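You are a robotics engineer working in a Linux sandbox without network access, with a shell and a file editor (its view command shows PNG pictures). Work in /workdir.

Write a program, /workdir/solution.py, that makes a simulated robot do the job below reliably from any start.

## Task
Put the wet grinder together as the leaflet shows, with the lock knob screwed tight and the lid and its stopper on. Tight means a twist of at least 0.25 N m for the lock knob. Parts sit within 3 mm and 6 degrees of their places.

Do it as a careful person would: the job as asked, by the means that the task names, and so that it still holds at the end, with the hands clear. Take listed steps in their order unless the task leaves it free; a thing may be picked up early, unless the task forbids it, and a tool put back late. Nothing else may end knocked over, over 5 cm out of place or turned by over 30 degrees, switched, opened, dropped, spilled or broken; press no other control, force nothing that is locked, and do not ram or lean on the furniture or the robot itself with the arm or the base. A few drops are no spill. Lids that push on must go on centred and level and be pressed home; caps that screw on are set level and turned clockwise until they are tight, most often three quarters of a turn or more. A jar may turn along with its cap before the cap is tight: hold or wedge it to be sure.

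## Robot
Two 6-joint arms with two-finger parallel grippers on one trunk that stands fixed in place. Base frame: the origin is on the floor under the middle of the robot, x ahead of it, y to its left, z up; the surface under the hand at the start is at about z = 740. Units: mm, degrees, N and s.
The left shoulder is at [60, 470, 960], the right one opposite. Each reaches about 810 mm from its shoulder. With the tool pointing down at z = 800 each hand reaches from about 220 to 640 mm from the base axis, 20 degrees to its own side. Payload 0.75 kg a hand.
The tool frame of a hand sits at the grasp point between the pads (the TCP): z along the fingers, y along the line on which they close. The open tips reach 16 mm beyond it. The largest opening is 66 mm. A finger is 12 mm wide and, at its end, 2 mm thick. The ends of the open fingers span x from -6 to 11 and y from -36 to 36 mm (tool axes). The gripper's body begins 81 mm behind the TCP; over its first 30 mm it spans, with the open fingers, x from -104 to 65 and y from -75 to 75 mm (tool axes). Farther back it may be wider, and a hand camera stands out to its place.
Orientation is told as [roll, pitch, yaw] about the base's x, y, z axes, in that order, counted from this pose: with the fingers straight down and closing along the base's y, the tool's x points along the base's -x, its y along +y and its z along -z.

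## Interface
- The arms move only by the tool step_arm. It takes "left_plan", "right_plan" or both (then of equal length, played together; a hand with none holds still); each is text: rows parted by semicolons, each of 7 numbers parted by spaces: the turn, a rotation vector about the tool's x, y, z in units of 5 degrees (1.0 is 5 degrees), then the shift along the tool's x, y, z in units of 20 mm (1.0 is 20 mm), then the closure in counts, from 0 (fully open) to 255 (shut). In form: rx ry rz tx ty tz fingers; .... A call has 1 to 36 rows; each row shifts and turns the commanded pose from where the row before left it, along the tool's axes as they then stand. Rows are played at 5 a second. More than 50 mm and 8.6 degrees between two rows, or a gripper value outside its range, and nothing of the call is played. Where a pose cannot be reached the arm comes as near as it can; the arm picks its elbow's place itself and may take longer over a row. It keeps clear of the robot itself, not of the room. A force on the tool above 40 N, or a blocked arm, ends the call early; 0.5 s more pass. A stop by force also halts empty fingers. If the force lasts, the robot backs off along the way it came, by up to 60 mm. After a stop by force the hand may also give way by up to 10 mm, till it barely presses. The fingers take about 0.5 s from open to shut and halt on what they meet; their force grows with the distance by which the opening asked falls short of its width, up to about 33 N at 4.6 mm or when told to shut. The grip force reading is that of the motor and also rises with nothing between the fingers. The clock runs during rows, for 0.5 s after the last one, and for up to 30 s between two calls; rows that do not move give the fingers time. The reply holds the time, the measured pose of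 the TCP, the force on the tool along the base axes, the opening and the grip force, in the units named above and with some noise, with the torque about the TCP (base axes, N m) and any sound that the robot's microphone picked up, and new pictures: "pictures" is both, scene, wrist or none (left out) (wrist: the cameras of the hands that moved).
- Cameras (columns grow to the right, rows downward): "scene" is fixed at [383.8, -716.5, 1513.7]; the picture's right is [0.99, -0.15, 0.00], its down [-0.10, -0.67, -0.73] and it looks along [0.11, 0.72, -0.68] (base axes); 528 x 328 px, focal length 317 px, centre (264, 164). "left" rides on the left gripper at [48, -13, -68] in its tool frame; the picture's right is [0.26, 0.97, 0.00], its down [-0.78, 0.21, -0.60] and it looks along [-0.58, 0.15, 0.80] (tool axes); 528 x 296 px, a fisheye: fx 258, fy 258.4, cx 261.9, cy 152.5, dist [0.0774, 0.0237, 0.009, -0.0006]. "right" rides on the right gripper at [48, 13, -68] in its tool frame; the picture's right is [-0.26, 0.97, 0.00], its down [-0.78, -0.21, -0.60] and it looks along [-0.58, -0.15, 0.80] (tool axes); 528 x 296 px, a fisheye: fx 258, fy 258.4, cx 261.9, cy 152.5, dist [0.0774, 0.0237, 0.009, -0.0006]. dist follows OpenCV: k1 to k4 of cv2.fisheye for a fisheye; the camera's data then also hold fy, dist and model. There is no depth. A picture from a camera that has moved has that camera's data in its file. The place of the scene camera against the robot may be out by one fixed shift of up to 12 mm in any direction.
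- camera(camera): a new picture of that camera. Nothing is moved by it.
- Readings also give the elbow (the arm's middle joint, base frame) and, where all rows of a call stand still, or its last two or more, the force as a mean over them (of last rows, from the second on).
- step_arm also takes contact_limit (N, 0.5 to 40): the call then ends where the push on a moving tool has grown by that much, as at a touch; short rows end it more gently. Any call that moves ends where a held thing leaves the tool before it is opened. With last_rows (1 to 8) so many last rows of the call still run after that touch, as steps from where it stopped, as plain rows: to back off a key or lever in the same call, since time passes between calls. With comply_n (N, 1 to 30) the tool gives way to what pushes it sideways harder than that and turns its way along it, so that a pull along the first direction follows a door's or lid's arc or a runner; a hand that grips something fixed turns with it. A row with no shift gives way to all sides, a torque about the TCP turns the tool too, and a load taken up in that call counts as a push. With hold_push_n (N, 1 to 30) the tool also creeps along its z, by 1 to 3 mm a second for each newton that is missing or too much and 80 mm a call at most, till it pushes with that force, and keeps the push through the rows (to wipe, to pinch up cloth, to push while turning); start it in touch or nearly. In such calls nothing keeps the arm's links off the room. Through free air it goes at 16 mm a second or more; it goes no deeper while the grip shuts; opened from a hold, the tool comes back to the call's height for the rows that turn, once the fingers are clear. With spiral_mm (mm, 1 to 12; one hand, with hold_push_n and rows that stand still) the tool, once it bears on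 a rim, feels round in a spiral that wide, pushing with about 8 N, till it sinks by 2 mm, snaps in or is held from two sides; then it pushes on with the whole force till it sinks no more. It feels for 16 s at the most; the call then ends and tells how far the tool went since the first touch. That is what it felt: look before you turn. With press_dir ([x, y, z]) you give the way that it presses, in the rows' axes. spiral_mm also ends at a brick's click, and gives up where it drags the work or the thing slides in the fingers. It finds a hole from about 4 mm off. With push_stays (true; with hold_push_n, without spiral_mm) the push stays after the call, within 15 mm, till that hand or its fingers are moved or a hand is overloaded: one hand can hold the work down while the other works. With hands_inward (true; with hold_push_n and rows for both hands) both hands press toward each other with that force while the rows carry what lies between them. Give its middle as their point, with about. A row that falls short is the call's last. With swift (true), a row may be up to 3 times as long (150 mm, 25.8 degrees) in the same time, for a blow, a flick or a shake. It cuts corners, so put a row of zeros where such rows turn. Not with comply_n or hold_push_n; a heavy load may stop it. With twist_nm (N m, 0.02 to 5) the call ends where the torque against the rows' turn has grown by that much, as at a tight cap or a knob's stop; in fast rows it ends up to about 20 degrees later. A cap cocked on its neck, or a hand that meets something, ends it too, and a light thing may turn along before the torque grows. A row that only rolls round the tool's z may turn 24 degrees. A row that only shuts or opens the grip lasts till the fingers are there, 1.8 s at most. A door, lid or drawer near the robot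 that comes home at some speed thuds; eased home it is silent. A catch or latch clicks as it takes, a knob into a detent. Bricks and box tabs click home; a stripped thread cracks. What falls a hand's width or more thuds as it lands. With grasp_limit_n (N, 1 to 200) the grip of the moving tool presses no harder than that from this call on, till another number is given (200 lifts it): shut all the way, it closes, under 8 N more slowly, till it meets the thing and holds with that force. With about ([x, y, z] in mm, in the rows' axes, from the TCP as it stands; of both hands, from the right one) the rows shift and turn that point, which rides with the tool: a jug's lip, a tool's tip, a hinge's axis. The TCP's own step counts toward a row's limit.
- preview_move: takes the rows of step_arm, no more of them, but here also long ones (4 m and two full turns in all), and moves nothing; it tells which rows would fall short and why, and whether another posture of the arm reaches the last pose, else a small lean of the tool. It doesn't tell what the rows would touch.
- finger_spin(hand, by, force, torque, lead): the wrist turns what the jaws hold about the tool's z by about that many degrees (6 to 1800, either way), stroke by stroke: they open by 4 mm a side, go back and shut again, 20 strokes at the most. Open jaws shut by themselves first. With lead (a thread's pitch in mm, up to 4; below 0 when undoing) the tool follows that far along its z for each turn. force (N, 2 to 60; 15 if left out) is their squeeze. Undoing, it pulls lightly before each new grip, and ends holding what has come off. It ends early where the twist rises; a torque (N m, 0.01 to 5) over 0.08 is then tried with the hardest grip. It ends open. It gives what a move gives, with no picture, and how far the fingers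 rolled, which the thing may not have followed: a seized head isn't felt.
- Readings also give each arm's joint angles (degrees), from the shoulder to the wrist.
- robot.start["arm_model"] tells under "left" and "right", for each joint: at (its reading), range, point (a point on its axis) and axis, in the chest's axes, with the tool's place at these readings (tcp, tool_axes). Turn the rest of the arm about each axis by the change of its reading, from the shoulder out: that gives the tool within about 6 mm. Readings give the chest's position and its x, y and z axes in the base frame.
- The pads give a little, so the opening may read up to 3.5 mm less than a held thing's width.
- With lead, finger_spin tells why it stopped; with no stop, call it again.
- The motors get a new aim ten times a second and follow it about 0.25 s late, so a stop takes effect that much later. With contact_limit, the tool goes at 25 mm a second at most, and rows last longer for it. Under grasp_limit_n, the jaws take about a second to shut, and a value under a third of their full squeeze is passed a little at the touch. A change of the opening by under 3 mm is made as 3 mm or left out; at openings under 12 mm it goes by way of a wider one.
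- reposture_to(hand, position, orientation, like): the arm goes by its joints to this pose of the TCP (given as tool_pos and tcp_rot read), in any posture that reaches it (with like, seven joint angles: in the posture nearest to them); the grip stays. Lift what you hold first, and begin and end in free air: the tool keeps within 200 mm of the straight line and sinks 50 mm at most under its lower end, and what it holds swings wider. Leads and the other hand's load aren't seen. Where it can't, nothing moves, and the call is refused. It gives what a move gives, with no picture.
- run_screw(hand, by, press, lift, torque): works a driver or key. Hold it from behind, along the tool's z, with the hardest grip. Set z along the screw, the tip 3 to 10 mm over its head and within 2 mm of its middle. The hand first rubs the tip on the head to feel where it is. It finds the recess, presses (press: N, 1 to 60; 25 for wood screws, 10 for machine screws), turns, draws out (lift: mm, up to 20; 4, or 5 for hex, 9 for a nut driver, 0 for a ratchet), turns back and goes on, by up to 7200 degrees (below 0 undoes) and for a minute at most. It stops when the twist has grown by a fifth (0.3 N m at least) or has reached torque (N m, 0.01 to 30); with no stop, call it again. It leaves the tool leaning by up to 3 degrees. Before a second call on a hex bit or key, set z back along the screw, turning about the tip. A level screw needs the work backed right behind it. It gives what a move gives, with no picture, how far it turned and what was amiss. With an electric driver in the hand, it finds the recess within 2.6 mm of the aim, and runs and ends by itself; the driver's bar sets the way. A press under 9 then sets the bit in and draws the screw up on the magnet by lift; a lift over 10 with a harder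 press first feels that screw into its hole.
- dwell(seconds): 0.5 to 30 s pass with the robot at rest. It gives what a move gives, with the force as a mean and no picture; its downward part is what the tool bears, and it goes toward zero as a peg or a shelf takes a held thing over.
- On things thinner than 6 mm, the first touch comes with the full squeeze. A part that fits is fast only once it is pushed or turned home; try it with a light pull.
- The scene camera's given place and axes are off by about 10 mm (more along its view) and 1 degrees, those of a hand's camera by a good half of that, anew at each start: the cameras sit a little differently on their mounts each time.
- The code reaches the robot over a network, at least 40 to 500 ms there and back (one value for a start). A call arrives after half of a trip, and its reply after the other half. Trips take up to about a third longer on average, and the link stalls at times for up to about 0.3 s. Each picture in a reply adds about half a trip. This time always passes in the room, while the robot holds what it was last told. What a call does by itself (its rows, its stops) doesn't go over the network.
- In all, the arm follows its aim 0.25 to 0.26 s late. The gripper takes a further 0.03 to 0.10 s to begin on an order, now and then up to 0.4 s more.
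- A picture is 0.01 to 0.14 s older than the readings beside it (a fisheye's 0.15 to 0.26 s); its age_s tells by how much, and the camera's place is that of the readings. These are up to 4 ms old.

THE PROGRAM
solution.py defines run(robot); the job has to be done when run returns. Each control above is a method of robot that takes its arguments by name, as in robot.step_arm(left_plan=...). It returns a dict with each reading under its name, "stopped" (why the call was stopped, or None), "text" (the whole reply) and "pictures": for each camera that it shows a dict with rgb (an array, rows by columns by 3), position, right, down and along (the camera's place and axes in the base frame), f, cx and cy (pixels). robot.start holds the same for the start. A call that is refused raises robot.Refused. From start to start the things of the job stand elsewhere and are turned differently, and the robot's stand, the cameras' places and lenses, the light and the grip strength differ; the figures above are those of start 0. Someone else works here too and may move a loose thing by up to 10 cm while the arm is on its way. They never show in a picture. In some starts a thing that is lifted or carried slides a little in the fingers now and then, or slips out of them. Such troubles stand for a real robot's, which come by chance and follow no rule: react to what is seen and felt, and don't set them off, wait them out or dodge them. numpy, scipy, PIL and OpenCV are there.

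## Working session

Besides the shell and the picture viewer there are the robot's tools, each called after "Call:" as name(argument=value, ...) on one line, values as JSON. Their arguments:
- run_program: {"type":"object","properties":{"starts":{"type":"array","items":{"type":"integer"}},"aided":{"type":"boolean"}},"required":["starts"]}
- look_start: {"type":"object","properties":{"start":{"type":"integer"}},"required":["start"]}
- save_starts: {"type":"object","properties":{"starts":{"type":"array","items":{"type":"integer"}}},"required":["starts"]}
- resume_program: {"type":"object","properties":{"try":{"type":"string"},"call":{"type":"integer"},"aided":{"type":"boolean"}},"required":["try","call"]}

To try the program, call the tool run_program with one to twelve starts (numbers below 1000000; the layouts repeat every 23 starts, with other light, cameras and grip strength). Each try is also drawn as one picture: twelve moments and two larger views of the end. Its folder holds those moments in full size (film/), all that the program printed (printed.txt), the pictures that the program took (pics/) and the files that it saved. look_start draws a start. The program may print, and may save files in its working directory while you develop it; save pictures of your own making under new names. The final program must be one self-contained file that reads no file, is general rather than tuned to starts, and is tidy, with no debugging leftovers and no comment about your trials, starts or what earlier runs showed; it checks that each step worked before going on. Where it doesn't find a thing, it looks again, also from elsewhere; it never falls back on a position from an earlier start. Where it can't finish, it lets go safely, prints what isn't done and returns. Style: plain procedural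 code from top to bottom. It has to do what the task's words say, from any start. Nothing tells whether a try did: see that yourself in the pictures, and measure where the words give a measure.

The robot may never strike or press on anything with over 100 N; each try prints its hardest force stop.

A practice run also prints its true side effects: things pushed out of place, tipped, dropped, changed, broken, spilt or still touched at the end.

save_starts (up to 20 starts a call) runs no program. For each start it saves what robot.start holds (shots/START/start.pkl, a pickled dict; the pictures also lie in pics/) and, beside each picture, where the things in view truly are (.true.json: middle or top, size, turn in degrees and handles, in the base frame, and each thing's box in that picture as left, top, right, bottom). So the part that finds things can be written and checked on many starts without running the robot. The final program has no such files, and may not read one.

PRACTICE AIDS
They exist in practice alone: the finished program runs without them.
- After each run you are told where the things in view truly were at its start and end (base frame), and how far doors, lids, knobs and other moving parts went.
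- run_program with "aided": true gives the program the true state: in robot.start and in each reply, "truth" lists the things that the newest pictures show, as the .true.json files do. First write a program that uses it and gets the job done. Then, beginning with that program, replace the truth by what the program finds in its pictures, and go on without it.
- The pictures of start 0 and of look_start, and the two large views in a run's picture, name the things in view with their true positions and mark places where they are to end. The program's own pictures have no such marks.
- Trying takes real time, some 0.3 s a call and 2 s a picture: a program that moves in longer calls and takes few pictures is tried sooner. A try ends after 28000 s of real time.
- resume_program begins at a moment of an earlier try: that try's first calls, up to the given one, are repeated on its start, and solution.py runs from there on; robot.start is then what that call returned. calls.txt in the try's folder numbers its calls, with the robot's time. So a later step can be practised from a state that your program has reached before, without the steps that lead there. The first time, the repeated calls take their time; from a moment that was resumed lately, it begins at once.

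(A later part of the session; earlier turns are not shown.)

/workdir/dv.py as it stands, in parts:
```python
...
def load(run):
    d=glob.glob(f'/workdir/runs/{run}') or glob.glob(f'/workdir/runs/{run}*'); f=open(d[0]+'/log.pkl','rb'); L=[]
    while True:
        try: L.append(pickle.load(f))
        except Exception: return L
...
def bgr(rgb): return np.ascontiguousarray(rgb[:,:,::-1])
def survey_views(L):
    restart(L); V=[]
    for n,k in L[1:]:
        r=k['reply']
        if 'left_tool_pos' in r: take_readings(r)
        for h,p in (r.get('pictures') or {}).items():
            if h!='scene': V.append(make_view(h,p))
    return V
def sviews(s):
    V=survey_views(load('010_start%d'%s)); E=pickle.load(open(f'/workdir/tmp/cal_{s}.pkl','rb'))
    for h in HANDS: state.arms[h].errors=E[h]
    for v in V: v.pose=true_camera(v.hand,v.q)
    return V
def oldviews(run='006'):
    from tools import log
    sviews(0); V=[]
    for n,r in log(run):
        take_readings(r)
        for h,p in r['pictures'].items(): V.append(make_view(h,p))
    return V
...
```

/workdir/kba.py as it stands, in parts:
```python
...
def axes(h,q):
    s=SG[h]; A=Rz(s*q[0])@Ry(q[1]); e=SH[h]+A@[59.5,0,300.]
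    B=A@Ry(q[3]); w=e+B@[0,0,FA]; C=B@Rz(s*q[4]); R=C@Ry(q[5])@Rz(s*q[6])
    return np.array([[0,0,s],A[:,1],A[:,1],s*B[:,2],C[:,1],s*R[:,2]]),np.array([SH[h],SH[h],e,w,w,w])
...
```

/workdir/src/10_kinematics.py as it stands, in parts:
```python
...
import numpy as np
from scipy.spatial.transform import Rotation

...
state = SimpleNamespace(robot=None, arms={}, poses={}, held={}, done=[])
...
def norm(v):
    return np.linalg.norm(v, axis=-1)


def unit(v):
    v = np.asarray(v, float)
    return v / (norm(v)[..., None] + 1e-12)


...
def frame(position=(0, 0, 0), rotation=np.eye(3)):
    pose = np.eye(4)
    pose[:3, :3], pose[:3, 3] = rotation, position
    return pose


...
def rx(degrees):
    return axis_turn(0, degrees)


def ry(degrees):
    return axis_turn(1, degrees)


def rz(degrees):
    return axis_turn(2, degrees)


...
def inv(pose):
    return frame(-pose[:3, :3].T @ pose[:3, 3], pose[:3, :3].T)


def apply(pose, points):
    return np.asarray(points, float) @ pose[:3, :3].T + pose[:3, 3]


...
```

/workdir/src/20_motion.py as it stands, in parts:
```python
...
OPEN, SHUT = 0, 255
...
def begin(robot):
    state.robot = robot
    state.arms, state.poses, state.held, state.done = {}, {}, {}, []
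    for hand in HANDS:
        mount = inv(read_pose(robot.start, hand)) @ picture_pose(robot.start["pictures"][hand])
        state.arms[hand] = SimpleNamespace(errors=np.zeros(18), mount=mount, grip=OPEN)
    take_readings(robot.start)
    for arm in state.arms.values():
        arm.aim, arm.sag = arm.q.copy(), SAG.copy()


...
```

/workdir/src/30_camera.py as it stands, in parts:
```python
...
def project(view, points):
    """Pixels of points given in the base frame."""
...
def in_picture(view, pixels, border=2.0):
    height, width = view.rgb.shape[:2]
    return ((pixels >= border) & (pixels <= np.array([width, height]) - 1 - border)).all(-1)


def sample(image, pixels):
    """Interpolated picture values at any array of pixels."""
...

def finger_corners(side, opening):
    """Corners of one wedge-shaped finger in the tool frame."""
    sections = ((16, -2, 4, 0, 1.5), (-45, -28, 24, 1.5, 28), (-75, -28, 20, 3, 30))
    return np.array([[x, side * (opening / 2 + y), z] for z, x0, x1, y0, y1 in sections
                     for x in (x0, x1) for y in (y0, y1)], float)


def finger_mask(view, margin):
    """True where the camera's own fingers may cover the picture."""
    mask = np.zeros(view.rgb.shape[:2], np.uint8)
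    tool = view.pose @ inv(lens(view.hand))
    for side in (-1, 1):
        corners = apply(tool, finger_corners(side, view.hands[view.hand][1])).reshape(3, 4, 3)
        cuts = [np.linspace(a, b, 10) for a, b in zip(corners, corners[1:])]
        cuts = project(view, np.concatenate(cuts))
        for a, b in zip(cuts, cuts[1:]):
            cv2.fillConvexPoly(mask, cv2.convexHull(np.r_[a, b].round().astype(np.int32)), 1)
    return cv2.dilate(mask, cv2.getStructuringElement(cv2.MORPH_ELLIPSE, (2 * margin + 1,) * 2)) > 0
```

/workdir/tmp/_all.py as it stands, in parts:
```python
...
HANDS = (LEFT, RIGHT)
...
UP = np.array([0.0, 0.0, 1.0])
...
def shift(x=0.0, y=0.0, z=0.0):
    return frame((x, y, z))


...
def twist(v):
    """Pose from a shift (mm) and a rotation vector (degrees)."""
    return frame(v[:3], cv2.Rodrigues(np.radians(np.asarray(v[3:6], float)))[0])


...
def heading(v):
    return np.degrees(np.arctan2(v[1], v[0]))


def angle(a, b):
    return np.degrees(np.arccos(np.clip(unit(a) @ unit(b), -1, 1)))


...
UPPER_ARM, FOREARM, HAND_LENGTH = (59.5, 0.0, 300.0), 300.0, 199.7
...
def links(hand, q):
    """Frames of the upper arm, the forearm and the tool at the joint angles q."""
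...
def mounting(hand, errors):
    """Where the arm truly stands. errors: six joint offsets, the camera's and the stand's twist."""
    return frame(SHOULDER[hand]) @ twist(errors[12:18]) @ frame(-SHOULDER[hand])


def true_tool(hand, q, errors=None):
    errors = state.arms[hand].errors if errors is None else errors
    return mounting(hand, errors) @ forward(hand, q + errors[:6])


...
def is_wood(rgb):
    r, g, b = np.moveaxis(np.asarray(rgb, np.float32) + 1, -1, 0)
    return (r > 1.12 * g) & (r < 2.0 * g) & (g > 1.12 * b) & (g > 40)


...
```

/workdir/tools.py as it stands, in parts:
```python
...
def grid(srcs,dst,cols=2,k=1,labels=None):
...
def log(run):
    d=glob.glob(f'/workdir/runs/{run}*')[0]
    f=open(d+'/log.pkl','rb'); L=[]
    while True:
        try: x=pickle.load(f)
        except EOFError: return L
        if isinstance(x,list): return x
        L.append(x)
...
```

View /workdir/tmp/a.png

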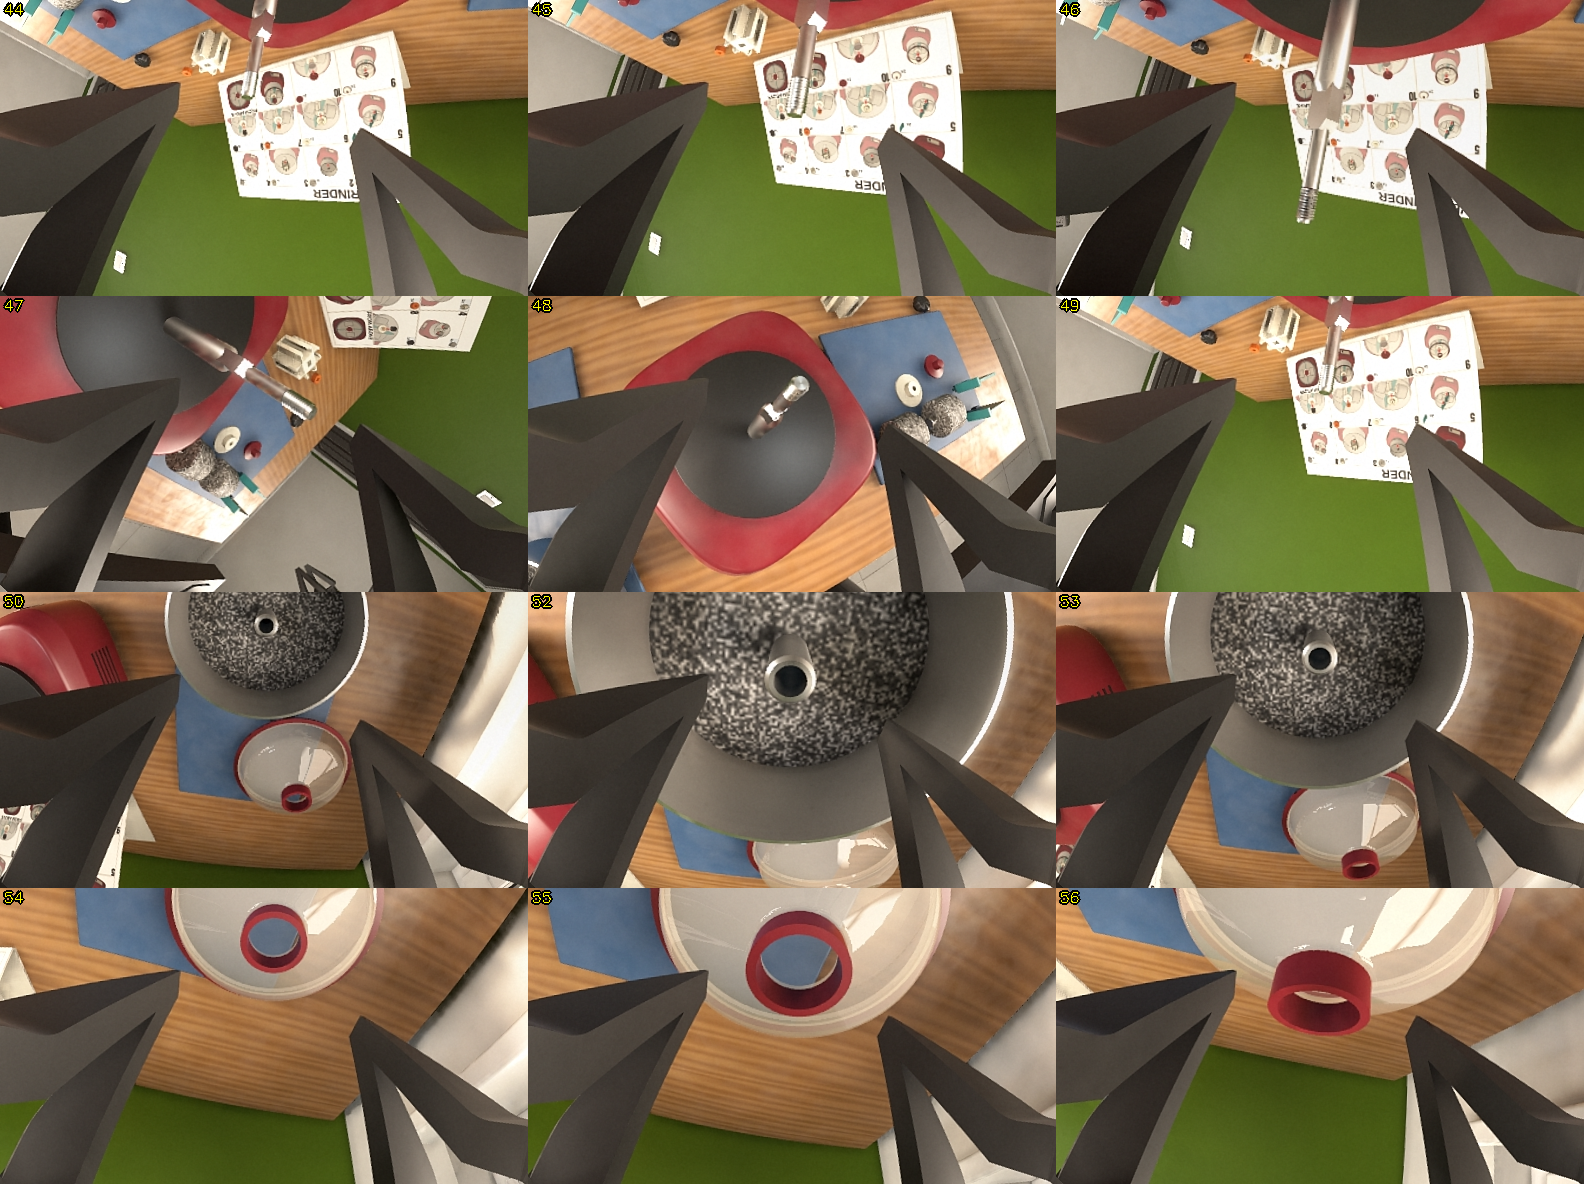

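View /workdir/tmp/b.png

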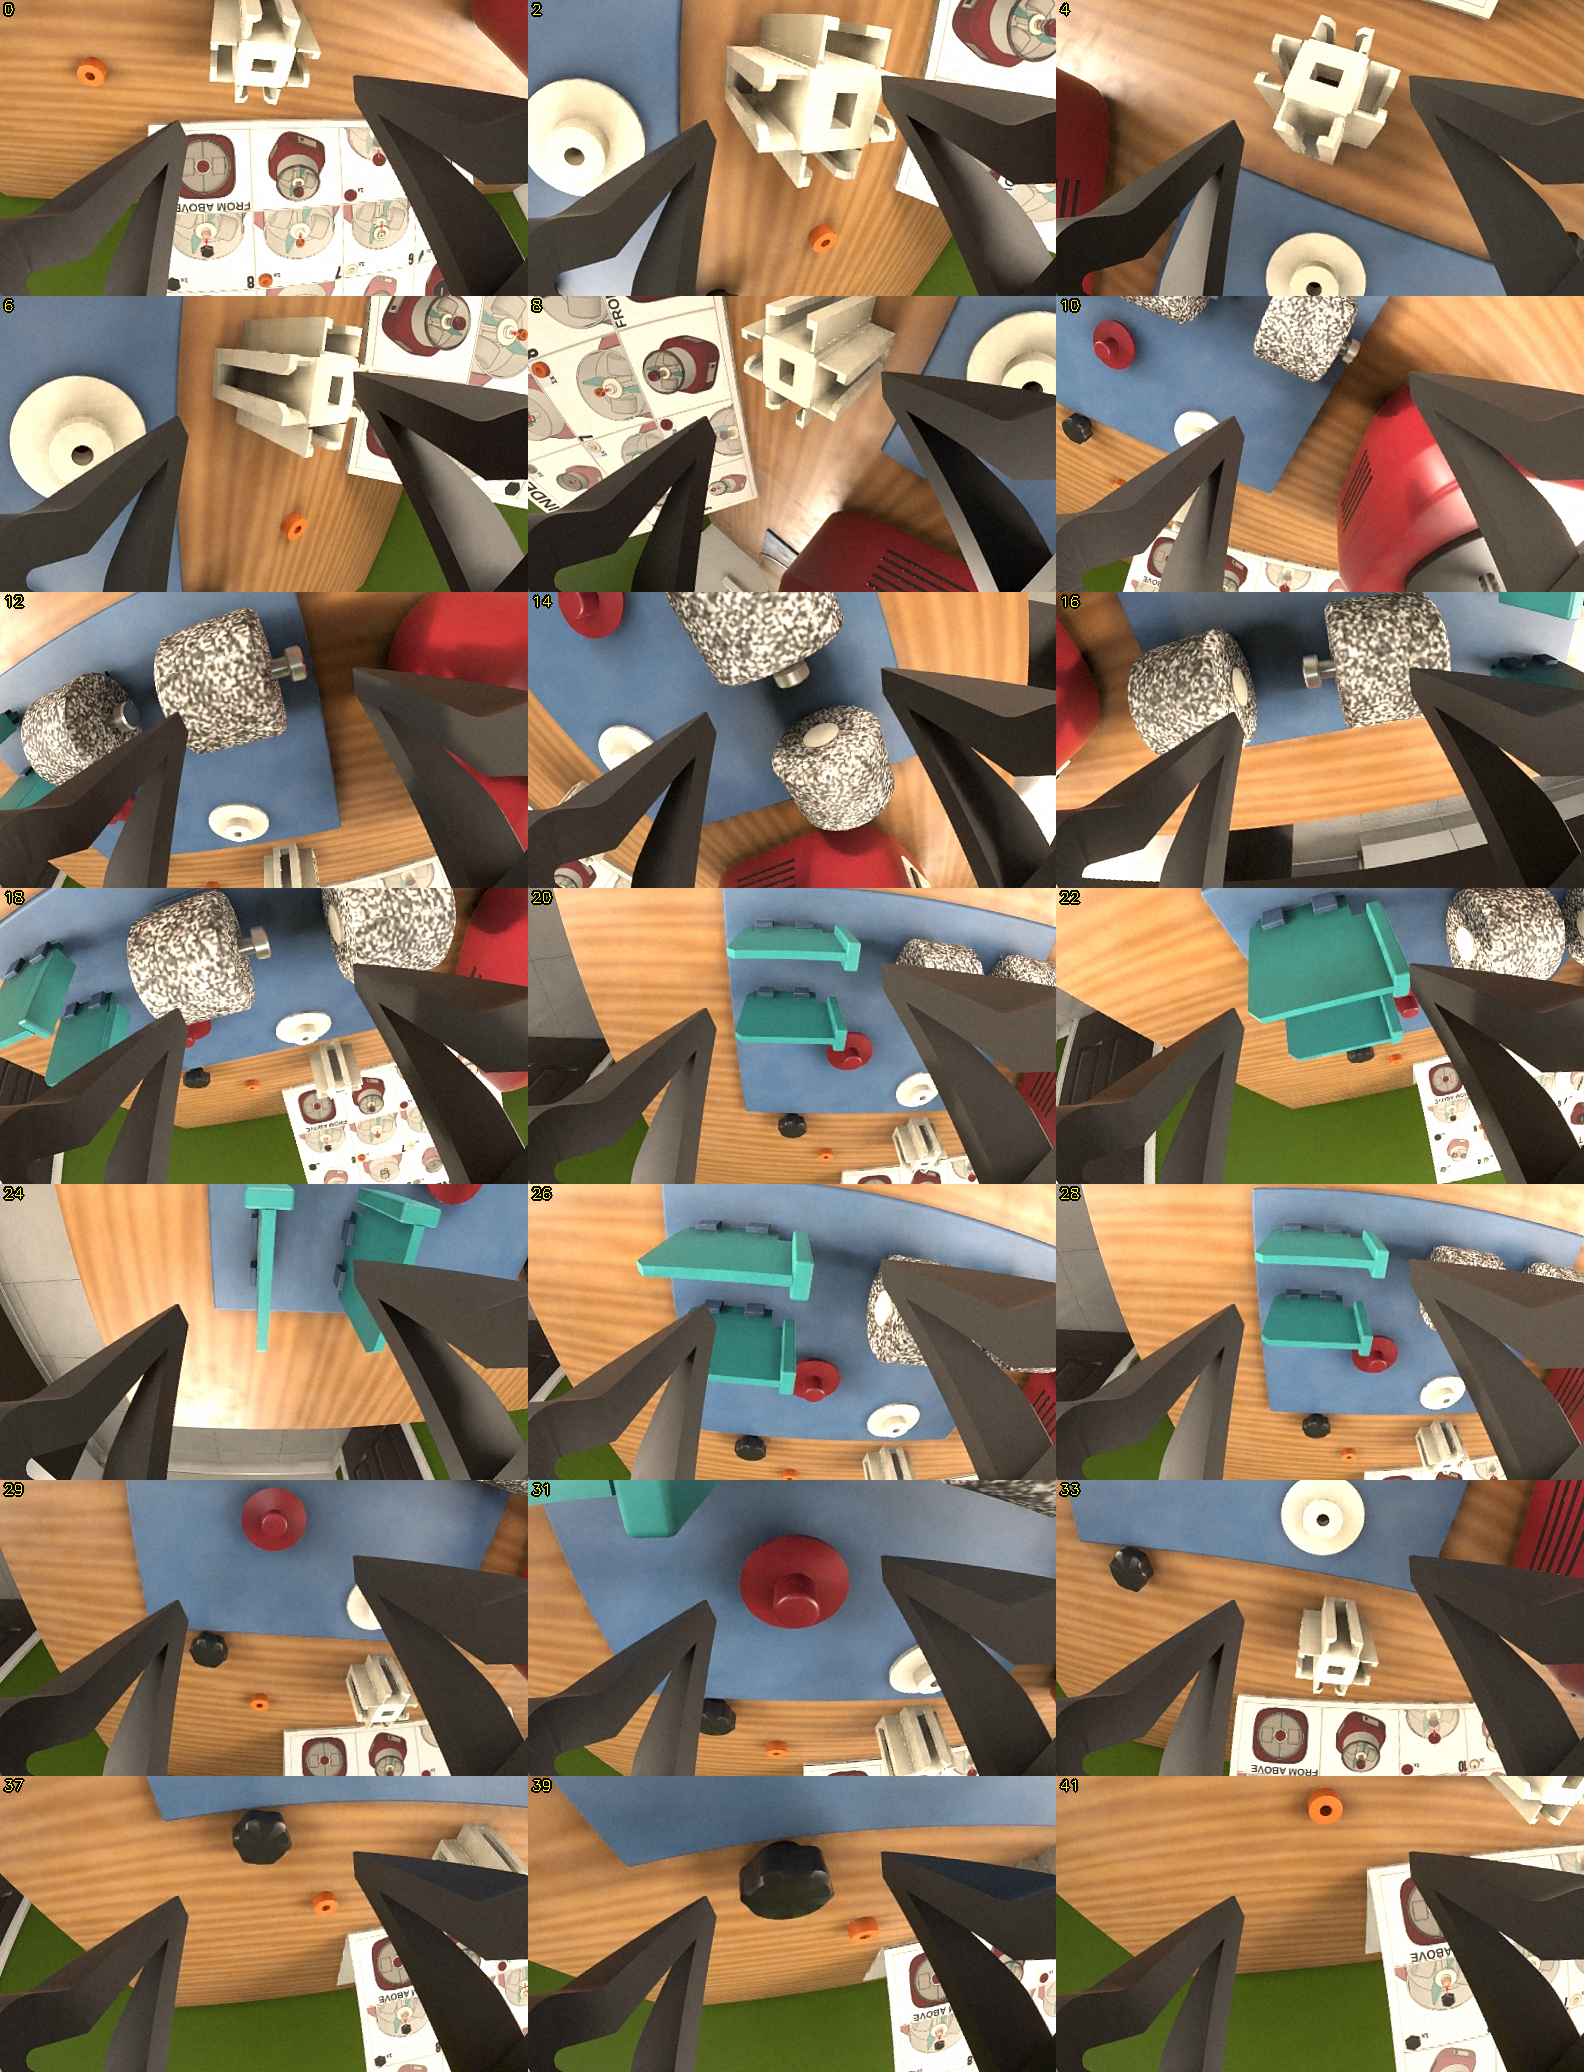

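```bash
cd /workdir; cat > src/25_shapes.py <<'E'
# ---------------------------------------------------------------- shapes

CELL = 0.5


def distance_map(polygon):
    """Signed distances to a polygon on a grid around it."""
    low = polygon.min(0) - 30
    size = ((polygon.max(0) + 30 - low) / CELL).astype(int)
    mask = np.zeros(size[::-1], np.uint8)
    cv2.fillPoly(mask, [((polygon - low) / CELL * 16).round().astype(np.int32)], 1, shift=4)
    outer, inner = (cv2.distanceTransform(m, cv2.DIST_L2, cv2.DIST_MASK_PRECISE) for m in (1 - mask, mask))
    return low, (CELL * (outer - np.maximum(inner - 1, 0))).astype(np.float16)


def look_up(chart, x, y):
    low, image = chart
    u, v = (x - low[0]) / CELL + 0.5, (y - low[1]) / CELL + 0.5
    i, j = u.clip(0, image.shape[1] - 1), v.clip(0, image.shape[0] - 1)
    return image[j.astype(int), i.astype(int)] + 0.8 * CELL * np.hypot(u - i, v - j)


def circle(radii, count=48):
    turns = np.arange(count) * 2 * np.pi / count
    return np.c_[np.cos(turns), np.sin(turns)] * np.reshape(radii, (-1, 1))


def rectangle(x0, x1, y0, y1):
    return np.array([(x0, y0), (x1, y0), (x1, y1), (x0, y1)], float)


def sweep(colour, outline, profile, hollow=False):
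    """A body along z: an outline (None for a turned body) widened by each (offset, z) of a profile."""
    profile = np.array(profile, float)
    ring = circle(0.3) if outline is None else np.array(outline, float)
    sides = unit(np.roll(ring, -1, 0) - ring) @ [[0, -1], [1, 0]]
    mitre = (sides + np.roll(sides, 1, 0)) / (1 + (sides * np.roll(sides, 1, 0)).sum(1))[:, None]
    offsets = profile[:, 0] - 0.3 if outline is None else profile[:, 0]
    corners = np.array([np.c_[ring + max(offset, -0.2 if offset < -90 else offset) * mitre, np.full(len(ring), z)]
                        for offset, z in zip(offsets, profile[:, 1])])
    slopes = unit(np.roll(profile, -1, 0) - profile) @ [[0, -1], [1, 0]]
    faces = np.array([np.c_[outward * sides, np.full(len(ring), upward)] for outward, upward in slopes])
    real = (profile[:, 0] > -90)
    edges = np.r_[np.concatenate([corners, np.roll(corners, -1, 1), faces, np.roll(faces, 1, 0)], -1)[real],
                  np.concatenate([corners, np.roll(corners, -1, 0), faces, np.roll(faces, 1, 1)], -1)[real & np.roll(real, -1)]]
    edges = edges.reshape(-1, 4, 3)
    if hollow:
        edges[:, 2:] *= np.where(np.abs(edges[:, 2:, 2:]) > 0.5, 1, -1)
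    return SimpleNamespace(colour=colour, edges=edges, hollow=hollow, profile=distance_map(profile),
                           outline=None if outline is None else distance_map(ring))


def turned(colour, *profile):
    """A turned body from its (radius, z) corners, going outward, up and back."""
    ends = [] if profile[0][0] != 0 else [(-99, profile[-1][1]), (-99, profile[0][1])]
    return sweep(colour, None, [p for p in profile if p[0] != 0] + ends)


def prism(colour, outline, z0, z1, hollow=False):
    return sweep(colour, outline, [(0, z0), (0, z1), (-99, z1), (-99, z0)], hollow)


def local_distance(shape, points):
    x, y, z = apply(shape.laid, points).T
    result = np.full(len(x), 999.0)
    for body in shape.bodies:
        away = look_up(body.profile, np.hypot(x, y) if body.outline is None else look_up(body.outline, x, y), z)
        result = np.maximum(result, -away) if body.hollow else np.minimum(result, away)
    return result


def make_shape(bodies, spacing, laid=np.eye(4)):
    """Joins bodies and lists points along their edges, each with its tangent and its two faces' normals."""
    rows, colours = [], []
    for body in bodies:
        for a, b, n, m in body.edges:
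            count = int(norm(b - a) / spacing) + 1
            rows += [(a + (b - a) * (k + 0.5) / count, (b - a) / count, n, m) for k in range(count)]
            colours += [body.colour] * count
    rows = np.array(rows) @ laid[:3, :3]
    rows[:, 0] += inv(laid)[:3, 3]
    shape = SimpleNamespace(bodies=bodies, laid=laid)
    outside = local_distance(shape, rows[:, 0] + 1.2 * unit(rows[:, 2] + rows[:, 3])) > 0.1
    shape.points, shape.steps, shape.normals = rows[outside, 0], rows[outside, 1], rows[outside, 2:]
    shape.colours = np.array(colours)[outside]
    shape.sharp = (shape.normals[:, 0] * shape.normals[:, 1]).sum(1) < 0.75
    shape.middle = (shape.points.min(0) + shape.points.max(0)) / 2
    shape.radius = norm(shape.points - shape.middle).max()
    shape.skin = shape.points[np.unique((shape.points / (1.5 * spacing)).round(), axis=0, return_index=True)[1]]
    return shape


def holder_outline():
    arm = [(16.5, -16.5), (16.5, -14), (31.5, -14), (31.5, -9), (27.5, -9), (27.5, -12), (16.5, -12),
           (16.5, 12), (27.5, 12), (27.5, 9), (31.5, 9), (31.5, 14), (16.5, 14)]
    return np.concatenate([np.array(arm) @ rz(-90 * k)[:2, :2] for k in range(4)])


def make_shapes():
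    turns = np.arange(48) * np.pi / 24
    squircle = circle(100 / (np.cos(turns) ** 4 + np.sin(turns) ** 4) ** 0.25)
    lobes = circle(17.7 + 1.3 * np.cos(np.arange(42) * np.pi / 3), 42)
    blade = [(8, 19), (16, 19), (16, 0), (72, 0), (78, 6), (78, 68), (72, 74), (8, 74)]
    lips = [prism("cream", rectangle(27.5, 31.5, y0, y1) @ rz(90 * k)[:2, :2], 0, 58.5)
            for k in range(4) for y0, y1 in ((-12, -5.5), (5.5, 12))]
    return {
        "base": make_shape([sweep("red", squircle, [(22, 6), (24, 12), (22, 60), (12, 112), (4, 126), (-10, 132), (-99, 132), (-99, 6)]),
                            turned("any", (0, 130), (78, 130), (78, 139), (0, 139))], 8),
        "post": make_shape([turned("any", (0, 139), (7.5, 139), (7.5, 212), (3.9, 213), (3.9, 269), (0, 269)),
                            prism("any", rectangle(-6.2, 6.2, -4.1, 4.1), 211, 228)], 2),
        "drum": make_shape([turned("any", (9, 0), (100, 0), (103, 93), (106.5, 93), (106.5, 95), (101, 95), (98, 16),
                                   (13, 16), (13, 66), (9, 66))], 6),
        "holder": make_shape([prism("cream", holder_outline(), 0, 62)] + lips
                             + [prism("any", rectangle(-6.8, 6.8, -4.5, 4.5), -5, 62.01, hollow=True)], 3),
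        "roller": make_shape([turned("stone", (0, -25), (31, -25), (34, -22), (34, 22), (31, 25), (0, 25)),
                              turned("any", (0, 24), (4.75, 24), (4.75, 34), (8.75, 34), (8.75, 42), (0, 42)),
                              turned("cream", (0, -25.6), (11, -25.6), (11, -24), (0, -24))], 3, ry(-90)),
        "wiper": make_shape([prism("teal", blade, -2.5, 2.5), prism("teal", rectangle(0, 8, 19, 74), -9, 9)], 3, rx(-90)),
        "plate": make_shape([turned("cream", (4.5, 0), (31, 0), (31, 5), (14, 6), (14, 16), (4.5, 16))], 3),
        "ring": make_shape([turned("orange", (4.5, 0), (12, 0), (12, 12), (4.5, 12))], 2),
        "knob": make_shape([prism("black", lobes, 10, 24), turned("black", (4, 0), (11, 0), (11, 11), (4, 11))], 2),
        "lid": make_shape([turned("red", (102, 0), (108, 0), (108, 10), (102, 10)),
                           turned("clear", (102, 9), (104, 9), (100, 40), (80, 58), (23, 70), (23, 68), (79, 56), (98, 39)),
                           turned("red", (19.5, 68), (24, 68), (24, 88), (19.5, 88))], 6),
        "stopper": make_shape([turned("red", (0, 0), (18, 0), (19, 12), (24, 12), (24, 16), (9, 17), (9, 30), (0, 30))], 3),
    }


def shape_of(name):
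    return state.shapes[name.split()[0]]


def hull(points):
    return SimpleNamespace(corners=np.array(points, float), planes=np.unique(ConvexHull(points).equations.round(4), axis=0))


def box_corners(xs, ys, zs):
    return [(x, y, z) for x in xs for y in ys for z in zs]


def finger_corners(side, opening):
    """Corners of one wedge-shaped finger in the tool frame."""
    sections = ((16, -2, 4, 0, 1.5), (-45, -28, 24, 1.5, 28), (-75, -28, 20, 3, 30))
    return np.array([[x, side * (opening / 2 + y), z] for z, x0, x1, y0, y1 in sections
                     for x in (x0, x1) for y in (y0, y1)], float)


def distance(things, points, reach=30.0):
    """Distance from each point to the nearest of the (shape, pose) things; beyond reach it is only a bound."""
    result = np.full(len(points), reach)
    for shape, pose in things:
        near = np.flatnonzero(norm(points - apply(pose, shape.middle)) < shape.radius + reach)
        if len(near):
            result[near] = np.minimum(result[near], local_distance(shape, apply(inv(pose), points[near])))
    return result


E
python3 - <<'E'
import re
p='/workdir/src/30_camera.py'; s=open(p).read()
a=s.index('def finger_corners'); b=s.index('def finger_mask')
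open(p,'w').write(s[:a]+s[b:])
p='/workdir/src/10_kinematics.py'; s=open(p).read()
s=s.replace("from scipy.spatial.transform","from scipy.spatial import ConvexHull\nfrom scipy.spatial.transform")
open(p,'w').write(s)
p='/workdir/src/20_motion.py'; s=open(p).read()
s=s.replace("    state.robot = robot\n","    state.robot, state.shapes = robot, make_shapes()\n")
open(p,'w').write(s)
E
cat > /tmp/a.py <<'E'
exec(open('/workdir/dv.py').read())
t=time.time(); S=make_shapes(); print(time.time()-t)
for k,s in S.items(): print(k,len(s.points),s.sharp.sum(),len(s.skin),s.middle,s.radius)
V=sviews(0); ims=[]
for s in (0,1,2,3,4,5):
  V=sviews(s)
  for v in V[2:4]:
    im=bgr(v.rgb).copy(); m=finger_mask(v,0).astype(np.uint8); c,_=cv2.findContours(m,0,1); cv2.drawContours(im,c,-1,(0,255,255),1); ims.append(im)
grid(ims,'tmp/a.png',3,1)
E
python3 /tmp/a.py
```

```text
0.20170831680297852
base 1840 216 868 [ 0.   0.  72.5] 155.85765893762334
post 3208 224 684 [  0.   0. 204.] 65.43118801891909
drum 5184 1056 1568 [ 0.   0.  47.5] 116.70483617116892
holder 2188 2188 1016 [ 0.   0.  28.5] 47.71506601693013
roller 1920 576 748 [8.2 0.  0. ] 45.488875604832735
wiper 288 288 170 [39.  0. 37.] 54.309393331924014
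plate 1872 384 448 [0. 0. 8.] 32.031113538639936
ring 1248 192 268 [0. 0. 6.] 13.415833356890884
knob 1272 264 421 [ 0.73  0.   12.  ] 22.87275479435511
lid 4272 960 1068 [ 0.  0. 44.] 116.71388595749903
stopper 1344 384 300 [ 0.  0. 15.] 24.198920470745833
```

View /workdir/tmp/a.png

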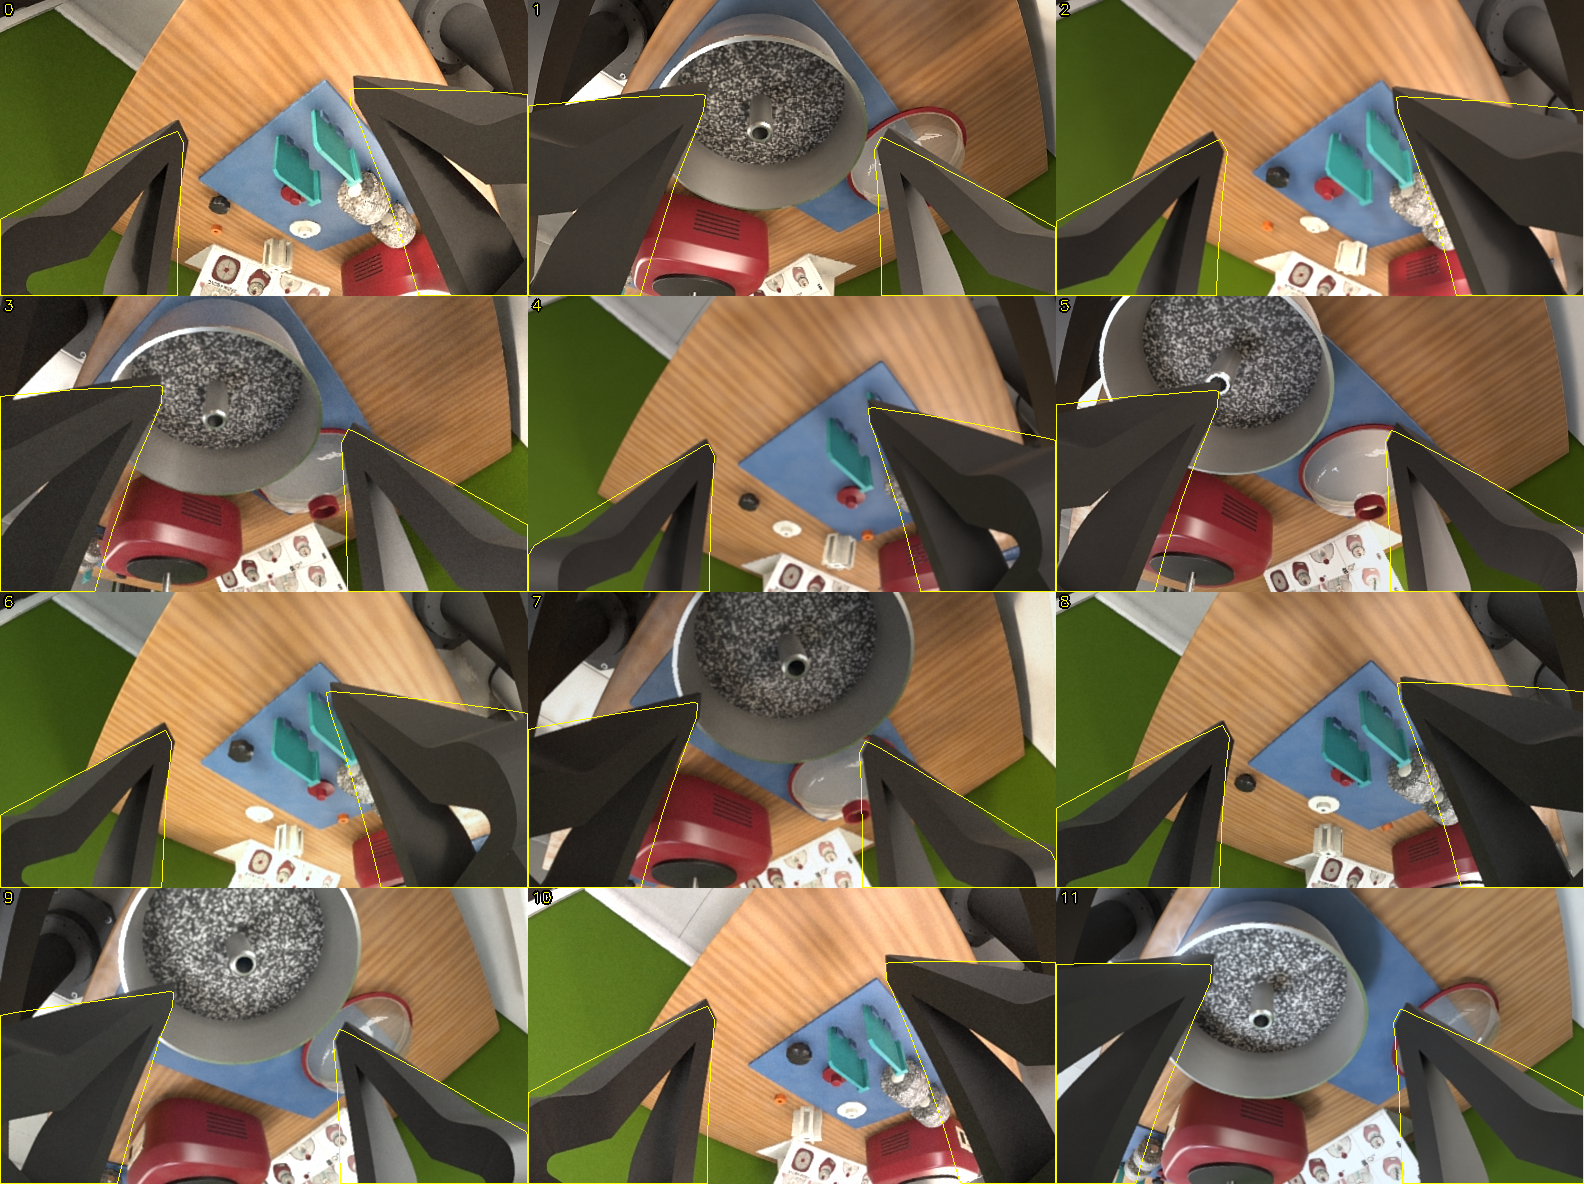

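```bash
cd /workdir; python3 - <<'E'
p='/workdir/src/25_shapes.py'; s=open(p).read()
s=s.replace('''    for body in shape.bodies:
        away = look_up(body.profile''','''    for body in shape.bodies:
        if isinstance(body, np.ndarray):
            result = np.minimum(result, (points @ body[:, :3].T + body[:, 3]).max(1))
            continue
        away = look_up(body.profile''')
a=s.index('def hull(points)'); b=s.index('def distance(things')
s=s[:a]+'''def block(*sections):
    """Corners of a convex block from its cross-sections (z, x0, x1, y0, y1)."""
    return np.array([[x, y, z] for z, x0, x1, y0, y1 in sections for x, y in rectangle(x0, x1, y0, y1)], float)


def make_blocks(blocks, spacing):
    """A shape made of convex blocks, with points all over its sides."""
    skin = []
    for corners in blocks:
        rings = corners.reshape(-1, 4, 3)
        for a, b in zip(rings, rings[1:]):
            for ring in np.linspace(a, b, int(norm(b - a).max() / spacing) + 2):
                for p, q in zip(ring, np.roll(ring, -1, 0)):
                    skin += list(np.linspace(p, q, int(norm(q - p) / spacing) + 1, endpoint=False))
    skin = np.array(skin)
    middle = (skin.min(0) + skin.max(0)) / 2
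    return SimpleNamespace(bodies=[np.unique(ConvexHull(c).equations.round(4), axis=0) for c in blocks], laid=np.eye(4),
                           skin=skin, middle=middle, radius=norm(skin - middle).max())


FINGER = block((16, -2, 6, 0, 1.5), (-45, -28, 24, 0, 28), (-75, -28, 20, 0, 30))
PALM = (block((-75, -30, 8, -77, 77), (-86, -30, 8, -77, 77), (-97, -30, 8, -77, 77)),
        block((-97, -40, 25, -40, 40), (-215, -40, 40, -40, 40)),
        block((-95, -120, -30, -30, 30), (-137, -120, -30, -30, 30)),
        block((-62, 30, 66, -32, 32), (-100, 8, 66, -32, 32)))
FOREARM_BLOCK = block((-30, -45, 45, -45, 45), (FOREARM + 20, -40, 40, -40, 40))
MIRROR = np.diag([1.0, -1.0, 1.0, 1.0])


def finger_poses(tool, opening):
    return [tool @ side @ shift(y=opening / 2) for side in (np.eye(4), MIRROR)]


def arm_things(hand, q, opening):
    """The forearm, the palm and the two fingers as (shape, pose)."""
    errors = state.arms[hand].errors
    fore, tool = (mounting(hand, errors) @ link for link in links(hand, q + errors[:6])[1:])
    return ([(state.shapes["forearm"], fore), (state.shapes["palm"], tool)]
            + [(state.shapes["finger"], pose) for pose in finger_poses(tool, opening)])


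'''+s[b:]
s=s.replace('''    return {
        "base"''','''    return {
        "finger": make_blocks([FINGER], 6), "palm": make_blocks(PALM, 16), "forearm": make_blocks([FOREARM_BLOCK], 30),
        "base"''')
open(p,'w').write(s)
p='/workdir/src/30_camera.py'; s=open(p).read()
s=s.replace('''    for side in (-1, 1):
        corners = apply(tool, finger_corners(side, view.hands[view.hand][1])).reshape(3, 4, 3)
''','''    for pose in finger_poses(tool, view.hands[view.hand][1]):
        corners = apply(pose, FINGER).reshape(3, 4, 3)
''')
open(p,'w').write(s)
p='/workdir/src/20_motion.py'; s=open(p).read()
s=s.replace("mount=mount, grip=OPEN)","mount=mount, grip=OPEN, tint=np.zeros(2))")
open(p,'w').write(s)
E
cat > src/40_fitting.py <<'E'
# ---------------------------------------------------------------- colours

def hues(hand, rgb):
    """Red and blue against green as logarithms, without the camera's cast, and the brightness."""
    rgb = np.asarray(rgb, np.float32) + 6
    tint = state.arms[hand].tint
    return np.log(rgb[..., 0] / rgb[..., 1]) - tint[0], np.log(rgb[..., 2] / rgb[..., 1]) - tint[1], rgb.max(-1) - 6


def balance_colours(views):
    """Takes each camera's cast from the table's wood."""
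    for hand in HANDS:
        wood = np.concatenate([view.rgb[is_wood(view.rgb) & (view.rgb[..., 0] < 240)] for view in views if view.hand == hand])
        state.arms[hand].tint += np.median(hues(hand, wood[::20])[:2], 1) - (0.33, -0.47)


def between(value, low, high, soft):
    return np.clip(np.minimum(value - low, high - value) / soft + 0.5, 0, 1)


def likeness(colour, hand, rgb):
    """From 0 to 1: how well pixels suit a named colour."""
    red, blue, light = hues(hand, rgb)
    if colour == "red":
        return between(red + 1.2 * np.minimum(blue, 0), 0.32, 9, 0.2) * between(blue, -0.3, 0.7, 0.15)
    if colour == "orange":
        return between(red - 0.5 * blue, 0.78, 9, 0.15) * between(blue, -9, -0.4, 0.2) * between(light, 90, 999, 30)
    if colour == "teal":
        return between(red, -9, -0.35, 0.2) * between(blue, -0.45, 0.12, 0.1)
    if colour == "mat":
        return between(blue - red, 0.22, 9, 0.12) * between(blue, 0.08, 9, 0.06)
    if colour == "wood":
        return between(red, 0.1, 0.62, 0.06) * between(blue, -0.9, -0.17, 0.08) * between(light, 45, 999, 10)
    if colour == "any":
        return np.ones_like(light)
    plain = between(red, -0.1, 0.19, 0.08) * between(blue, -0.33, 0.08, 0.08)
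    if colour == "cream":
        return plain * between(light, 110, 999, 50)
    if colour == "black":
        return between(light, -99, 70, 30) * between(red, -0.35, 0.35, 0.15)
    return plain


# ---------------------------------------------------------------- fitting shapes to pictures

def surroundings(view, without=()):
    """What may hide things in a picture: the parts, the fingers and the other arm."""
    poses = dict(state.poses)
    poses.update({name: true_tool(hand, view.hands[hand][0]) @ grasp for hand, (name, grasp) in view.held.items()})
    things = [(shape_of(name), pose) for name, pose in poses.items() if name not in without and name != "leaflet"]
    for hand, (q, opening) in view.hands.items():
        things += arm_things(hand, q, opening)[2 if hand == view.hand else 0:]
    return things


def unhidden(things, points, eye):
    """Which points have a free line of sight to the eye."""
    way, length = unit(eye - points), norm(eye - points)
    gone, free, active = np.full(len(points), 1.5), np.ones(len(points), bool), np.arange(len(points))
    middle, spread = points.mean(0), norm(points - points.mean(0)).max()
    line = np.linspace(middle, eye, 12)
    things = [(s, pose) for s, pose in things if norm(line - apply(pose, s.middle)).min() < s.radius + spread + 20]
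    while len(active):
        away = distance(things, points[active] + way[active] * gone[active, None], 60.0)
        free[active[away < -0.3]] = False
        gone[active] += np.maximum(away, 0.8 + 0.04 * gone[active])
        active = active[free[active] & (gone[active] < length[active] - 10)]
    return free


def visible_edges(shape, pose, view, things):
    """Points on the outlines and creases that a picture shows, with the way outward from each in the picture."""
    eye = view.pose[:3, 3]
    facing = (shape.normals * (apply(inv(pose), eye) - shape.points)[:, None]).sum(-1) > 0
    outline = facing[:, 0] != facing[:, 1]
    index = np.flatnonzero((outline | (facing[:, 0] & shape.sharp)) & (shape.colours != "clear"))
    index = index[in_picture(view, project(view, apply(pose, shape.points[index])), 4)]
    if len(index):
        index = index[unhidden(things + [(shape, pose)], apply(pose, shape.points[index]), eye)]
    points = apply(pose, shape.points[index])
    pixels = project(view, points)
    along = (project(view, points + 0.1 * shape.steps[index] @ pose[:3, :3].T) - pixels) * 10
    across = unit(along) @ [[0, -1], [1, 0]]
    bulge = project(view, points + 0.1 * shape.normals[index].sum(1) @ pose[:3, :3].T) - pixels
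    across *= np.where((bulge * across).sum(1) < 0, -1, 1)[:, None]
    return SimpleNamespace(points=points, pixels=pixels, across=across, outline=outline[index], colours=shape.colours[index],
                           weights=np.minimum(norm(along), 5) / 5 * np.where(outline[index], 1, 0.6))


def edge_peaks(view, edges, offsets):
    """How strongly the picture shows an edge of the right colour at each offset across each point."""
    along = edges.across @ [[0, -1], [1, 0]]
    places = edges.pixels[:, None] + edges.across[:, None] * offsets[:, None]
    image = view.rgb.astype(np.float32)
    rgb = np.mean([sample(image, places + k * along[:, None]) for k in (-2, -1, 0, 1, 2)], 0)
    change = np.roll(rgb, -2, 1) - np.roll(rgb, 2, 1)
    grey = change.mean(-1)
    slope = np.hypot(grey * np.where(edges.colours == "stone", 0.12, 1)[:, None], 1.2 * norm(change - grey[..., None]))
    peaks = (slope > np.roll(slope, 1, 1)) & (slope >= np.roll(slope, -1, 1)) & in_picture(view, places)
    peaks[:, :4] = peaks[:, -4:] = False
    rival = cv2.dilate(slope.astype(np.float32), np.ones((1, 11), np.uint8))
    strength = peaks * slope ** 2 / (slope ** 2 + 100) * slope / (rival + 1e-6)
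    for colour in set(edges.colours) - {"any"}:
        rows = edges.colours == colour
        suits = likeness(colour, view.hand, rgb[rows])
        inner, outer = np.roll(suits, 4, 1), np.roll(suits, -4, 1)
        strength[rows] *= 0.1 + 0.9 * np.where(edges.outline[rows, None], inner * (1 - 0.5 * outer), np.minimum(inner, outer))
    return strength.astype(np.float32)


def spread_peaks(peaks, width):
    """Gives each peak a bell of this width in samples."""
    reach = int(2.5 * width) + 1
    padded = np.pad(peaks, ((0, 0), (reach, reach)))
    return np.max([padded[:, reach + k:reach + k + peaks.shape[1]] * np.float32(np.exp(-0.5 * (k / width) ** 2))
                   for k in range(-reach, reach + 1)], 0)


def nudge(pose, centre, change):
    """Shifts a pose and turns it about a point, both along the outer axes."""
    return frame(centre) @ twist(change) @ frame(-centre) @ pose


def fit(name, pose, views, spread, carrier=None, rounds=3, pivot=None):
    """Fits a part's pose to pictures, starting within about spread (3 shifts, 3 turns) of it.

    With a carrier, the pose is taken in that hand's tool frame. Returns the pose and the share of its edges found.
    """
    shape, spread = shape_of(name), np.array(spread, float) + 1e-6
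    frames = [true_tool(carrier, view.hands[carrier][0]) if carrier else np.eye(4) for view in views]
    things = [surroundings(view, [name]) for view in views]
    random, total, share = np.random.default_rng(0), np.zeros(6), 0.0
    for stage in range(rounds):
        search = spread * (1, 0.35, 0.1, 0.1)[stage]
        centre = apply(pose, shape.middle if pivot is None else pivot)
        slopes, found = [], []
        for view, outer, others in zip(views, frames, things):
            edges = visible_edges(shape, outer @ pose, view, others)
            if len(edges.points) > 3:
                moved = [apply(outer @ nudge(np.eye(4), centre, step) @ inv(outer), edges.points) for step in np.eye(6) * 0.01]
                slopes.append(((project(view, np.array(moved)) - edges.pixels) * edges.across).sum(-1).T * 100)
                found.append((view, edges))
        if not found:
            return pose, 0.0
        slopes, weights = np.concatenate(slopes), np.concatenate([edges.weights for _, edges in found])
        reach = int(np.clip(2.2 * np.percentile(norm(slopes * search), 80) + 5, 6, 45))
        offsets = np.arange(-reach, reach + 0.1, 0.5)
        peaks = np.concatenate([edge_peaks(view, edges, offsets) for view, edges in found])
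        rows, change = np.arange(len(peaks)), np.zeros(6)
        few = rows[::len(rows) // 500 + 1]
        for scale, count in ((1, 1500), (0.4, 400), (0.15, 300))[min(stage, 2):]:
            bells = spread_peaks(peaks[few], max(2.0, 0.7 * scale * np.median(norm(slopes * spread))))
            tries = change + np.r_[np.zeros((1, 6)), random.normal(size=(count, 6))] * spread * scale
            columns = (2 * (tries @ slopes[few].T + reach) + 0.5).clip(0, len(offsets) - 1).astype(int)
            score = bells[np.arange(len(few)), columns] @ weights[few] / weights[few].sum()
            change = tries[np.argmax(score - 0.004 * (((total + tries) / spread) ** 2).sum(1))]
        for width in (1.5, 1.2, 1.0, 0.8, 0.8, 0.8):
            pull = peaks * np.exp(-0.5 * ((offsets - (slopes @ change)[:, None]) / width) ** 2)
            target = pull @ offsets / (pull.sum(1) + 1e-9)
            weighted = slopes.T * weights * pull.max(1) * 0.3
            change = np.linalg.solve(weighted @ slopes + np.diag(spread ** -2), weighted @ target - total / spread ** 2)
        pose, total = nudge(pose, centre, change), total + change
        share = float(pull.max(1) @ weights / (weights.sum() + 3))
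    return pose, share


E
cat >> dv.py <<'E'
def draw(v,items,k=2,crop=None,hide=True,mode='dots'):
    "items: list of (name,pose)"
    im=cv2.resize(bgr(v.rgb),None,fx=k,fy=k,interpolation=cv2.INTER_CUBIC); P=[]
    for name,pose in items:
        e=visible_edges(shape_of(name),pose,v,surroundings(v,[name]) if hide else [])
        for p,o in zip(e.pixels,e.outline):
            c=((p+.5)*k-.5); cv2.circle(im,tuple((c*16).round().astype(int)),14,(255,0,255) if o else (0,255,0),-1,cv2.LINE_AA,4)
        P.append(e.pixels)
    if crop:
        P=np.concatenate(P); c=(P.min(0)+P.max(0))/2 if len(P) else project(v,items[0][1][:3,3])
        w,h=(crop,crop) if np.isscalar(crop) else crop
        M=np.float32([[1,0,-(c[0]*k-w/2)//1],[0,1,-(c[1]*k-h/2)//1]]); im=cv2.warpAffine(im,M,(w,h))
    return im
def near_views(V,p,n=6,border=20):
    c=[(norm(v.pose[:3,3]-p),i) for i,v in enumerate(V) if in_picture(v,project(v,p),border) and not finger_mask(v,3)[tuple(project(v,p)[::-1].astype(int))]]
    return [V[i] for _,i in sorted(c)[:n]]
def pp(T): return np.r_[T[:3,3],heading(T[:2,0]),angle(T[:3,2],UP)]
E
cat > /tmp/a.py <<'E'
exec(open('/workdir/dv.py').read())
V=oldviews(); S=survey_views(load('010_start0')); V=oldviews(); balance_colours(V); print([a.tint for a in state.arms.values()])
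P={'holder':shift(680,-166,740)@rz(92),'roller 1':shift(419,-146,782)@rz(90),'roller 2':shift(419,-251,782)@rz(90),'wiper 1':shift(390,-329,748)@rz(-90),'wiper 2':shift(450,-329,748)@rz(-90),
'plate':shift(576,-198,748),'ring':shift(736,-302,740),'knob':shift(643,-360,740),'stopper':shift(508,-305,748),'drum':shift(390,421,748),'lid':shift(645,496,748),'base':shift(500,86,740)@rz(-76),'post':shift(500,86,740)@rz(-76)}
state.poses=P
for n in P:
    t=time.time(); W=near_views(V,apply(P[n],shape_of(n).middle),8)
    P[n],q=fit(n,P[n],W,(4,4,1,1,1,25 if n=='knob' else 3)); print(n,pp(P[n]),q,time.time()-t)
pickle.dump(P,open('tmp/P0.pkl','wb'))
ims=[]
for n in ('holder','roller 1','wiper 1','plate','ring','knob','stopper'):
    for v in near_views(V,apply(P[n],shape_of(n).middle),5): ims.append(draw(v,[(n,P[n])],{'ring':5,'knob':3,'stopper':3}.get(n,2),(320,280)))
grid(ims,'tmp/a.png',5,1)
E
python3 /tmp/a.py
```

```text
[array([-0.01,  0.1 ]), array([-0.01,  0.04])]
holder [ 677.57 -160.91  740.78   92.16    0.13] 0.4368649949352964 0.7921664714813232
roller 1 [ 416.19 -142.38  781.96   90.35    0.01] 0.47247621353558455 0.26885437965393066
roller 2 [ 417.04 -247.23  782.03   90.48    0.1 ] 0.4818982460468337 0.2861440181732178
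wiper 1 [ 389.88 -326.62  747.43  -89.66    0.54] 0.5762866913944896 0.27660608291625977
wiper 2 [ 449.72 -326.03  747.56  -89.69    0.35] 0.6326910818461573 0.26531529426574707
plate [ 574.12 -194.11  747.33    0.12    0.61] 0.33651806062199596 0.2581760883331299
ring [ 735.5  -296.74  740.48   -0.04    0.04] 0.7140145287721213 0.14991521835327148
knob [ 642.2  -356.43  739.88   -4.26    0.19] 0.3475807730237569 0.16108989715576172
stopper [ 506.71 -301.39  745.88   -0.08    2.24] 0.5652493964086739 0.27042102813720703
drum [385.04 425.42 749.35  -0.36   0.47] 0.5125582499767894 0.13929080963134766
lid [640.25 501.51 749.11   0.13   0.84] 0.4474880684251582 0.2034602165222168
base [498.4   90.47 739.31 -76.11   0.  ] 0.41089776381626286 0.03810858726501465
post [499.41  89.75 739.85 -75.13   0.51] 0.5525608044769181 0.10728168487548828
```

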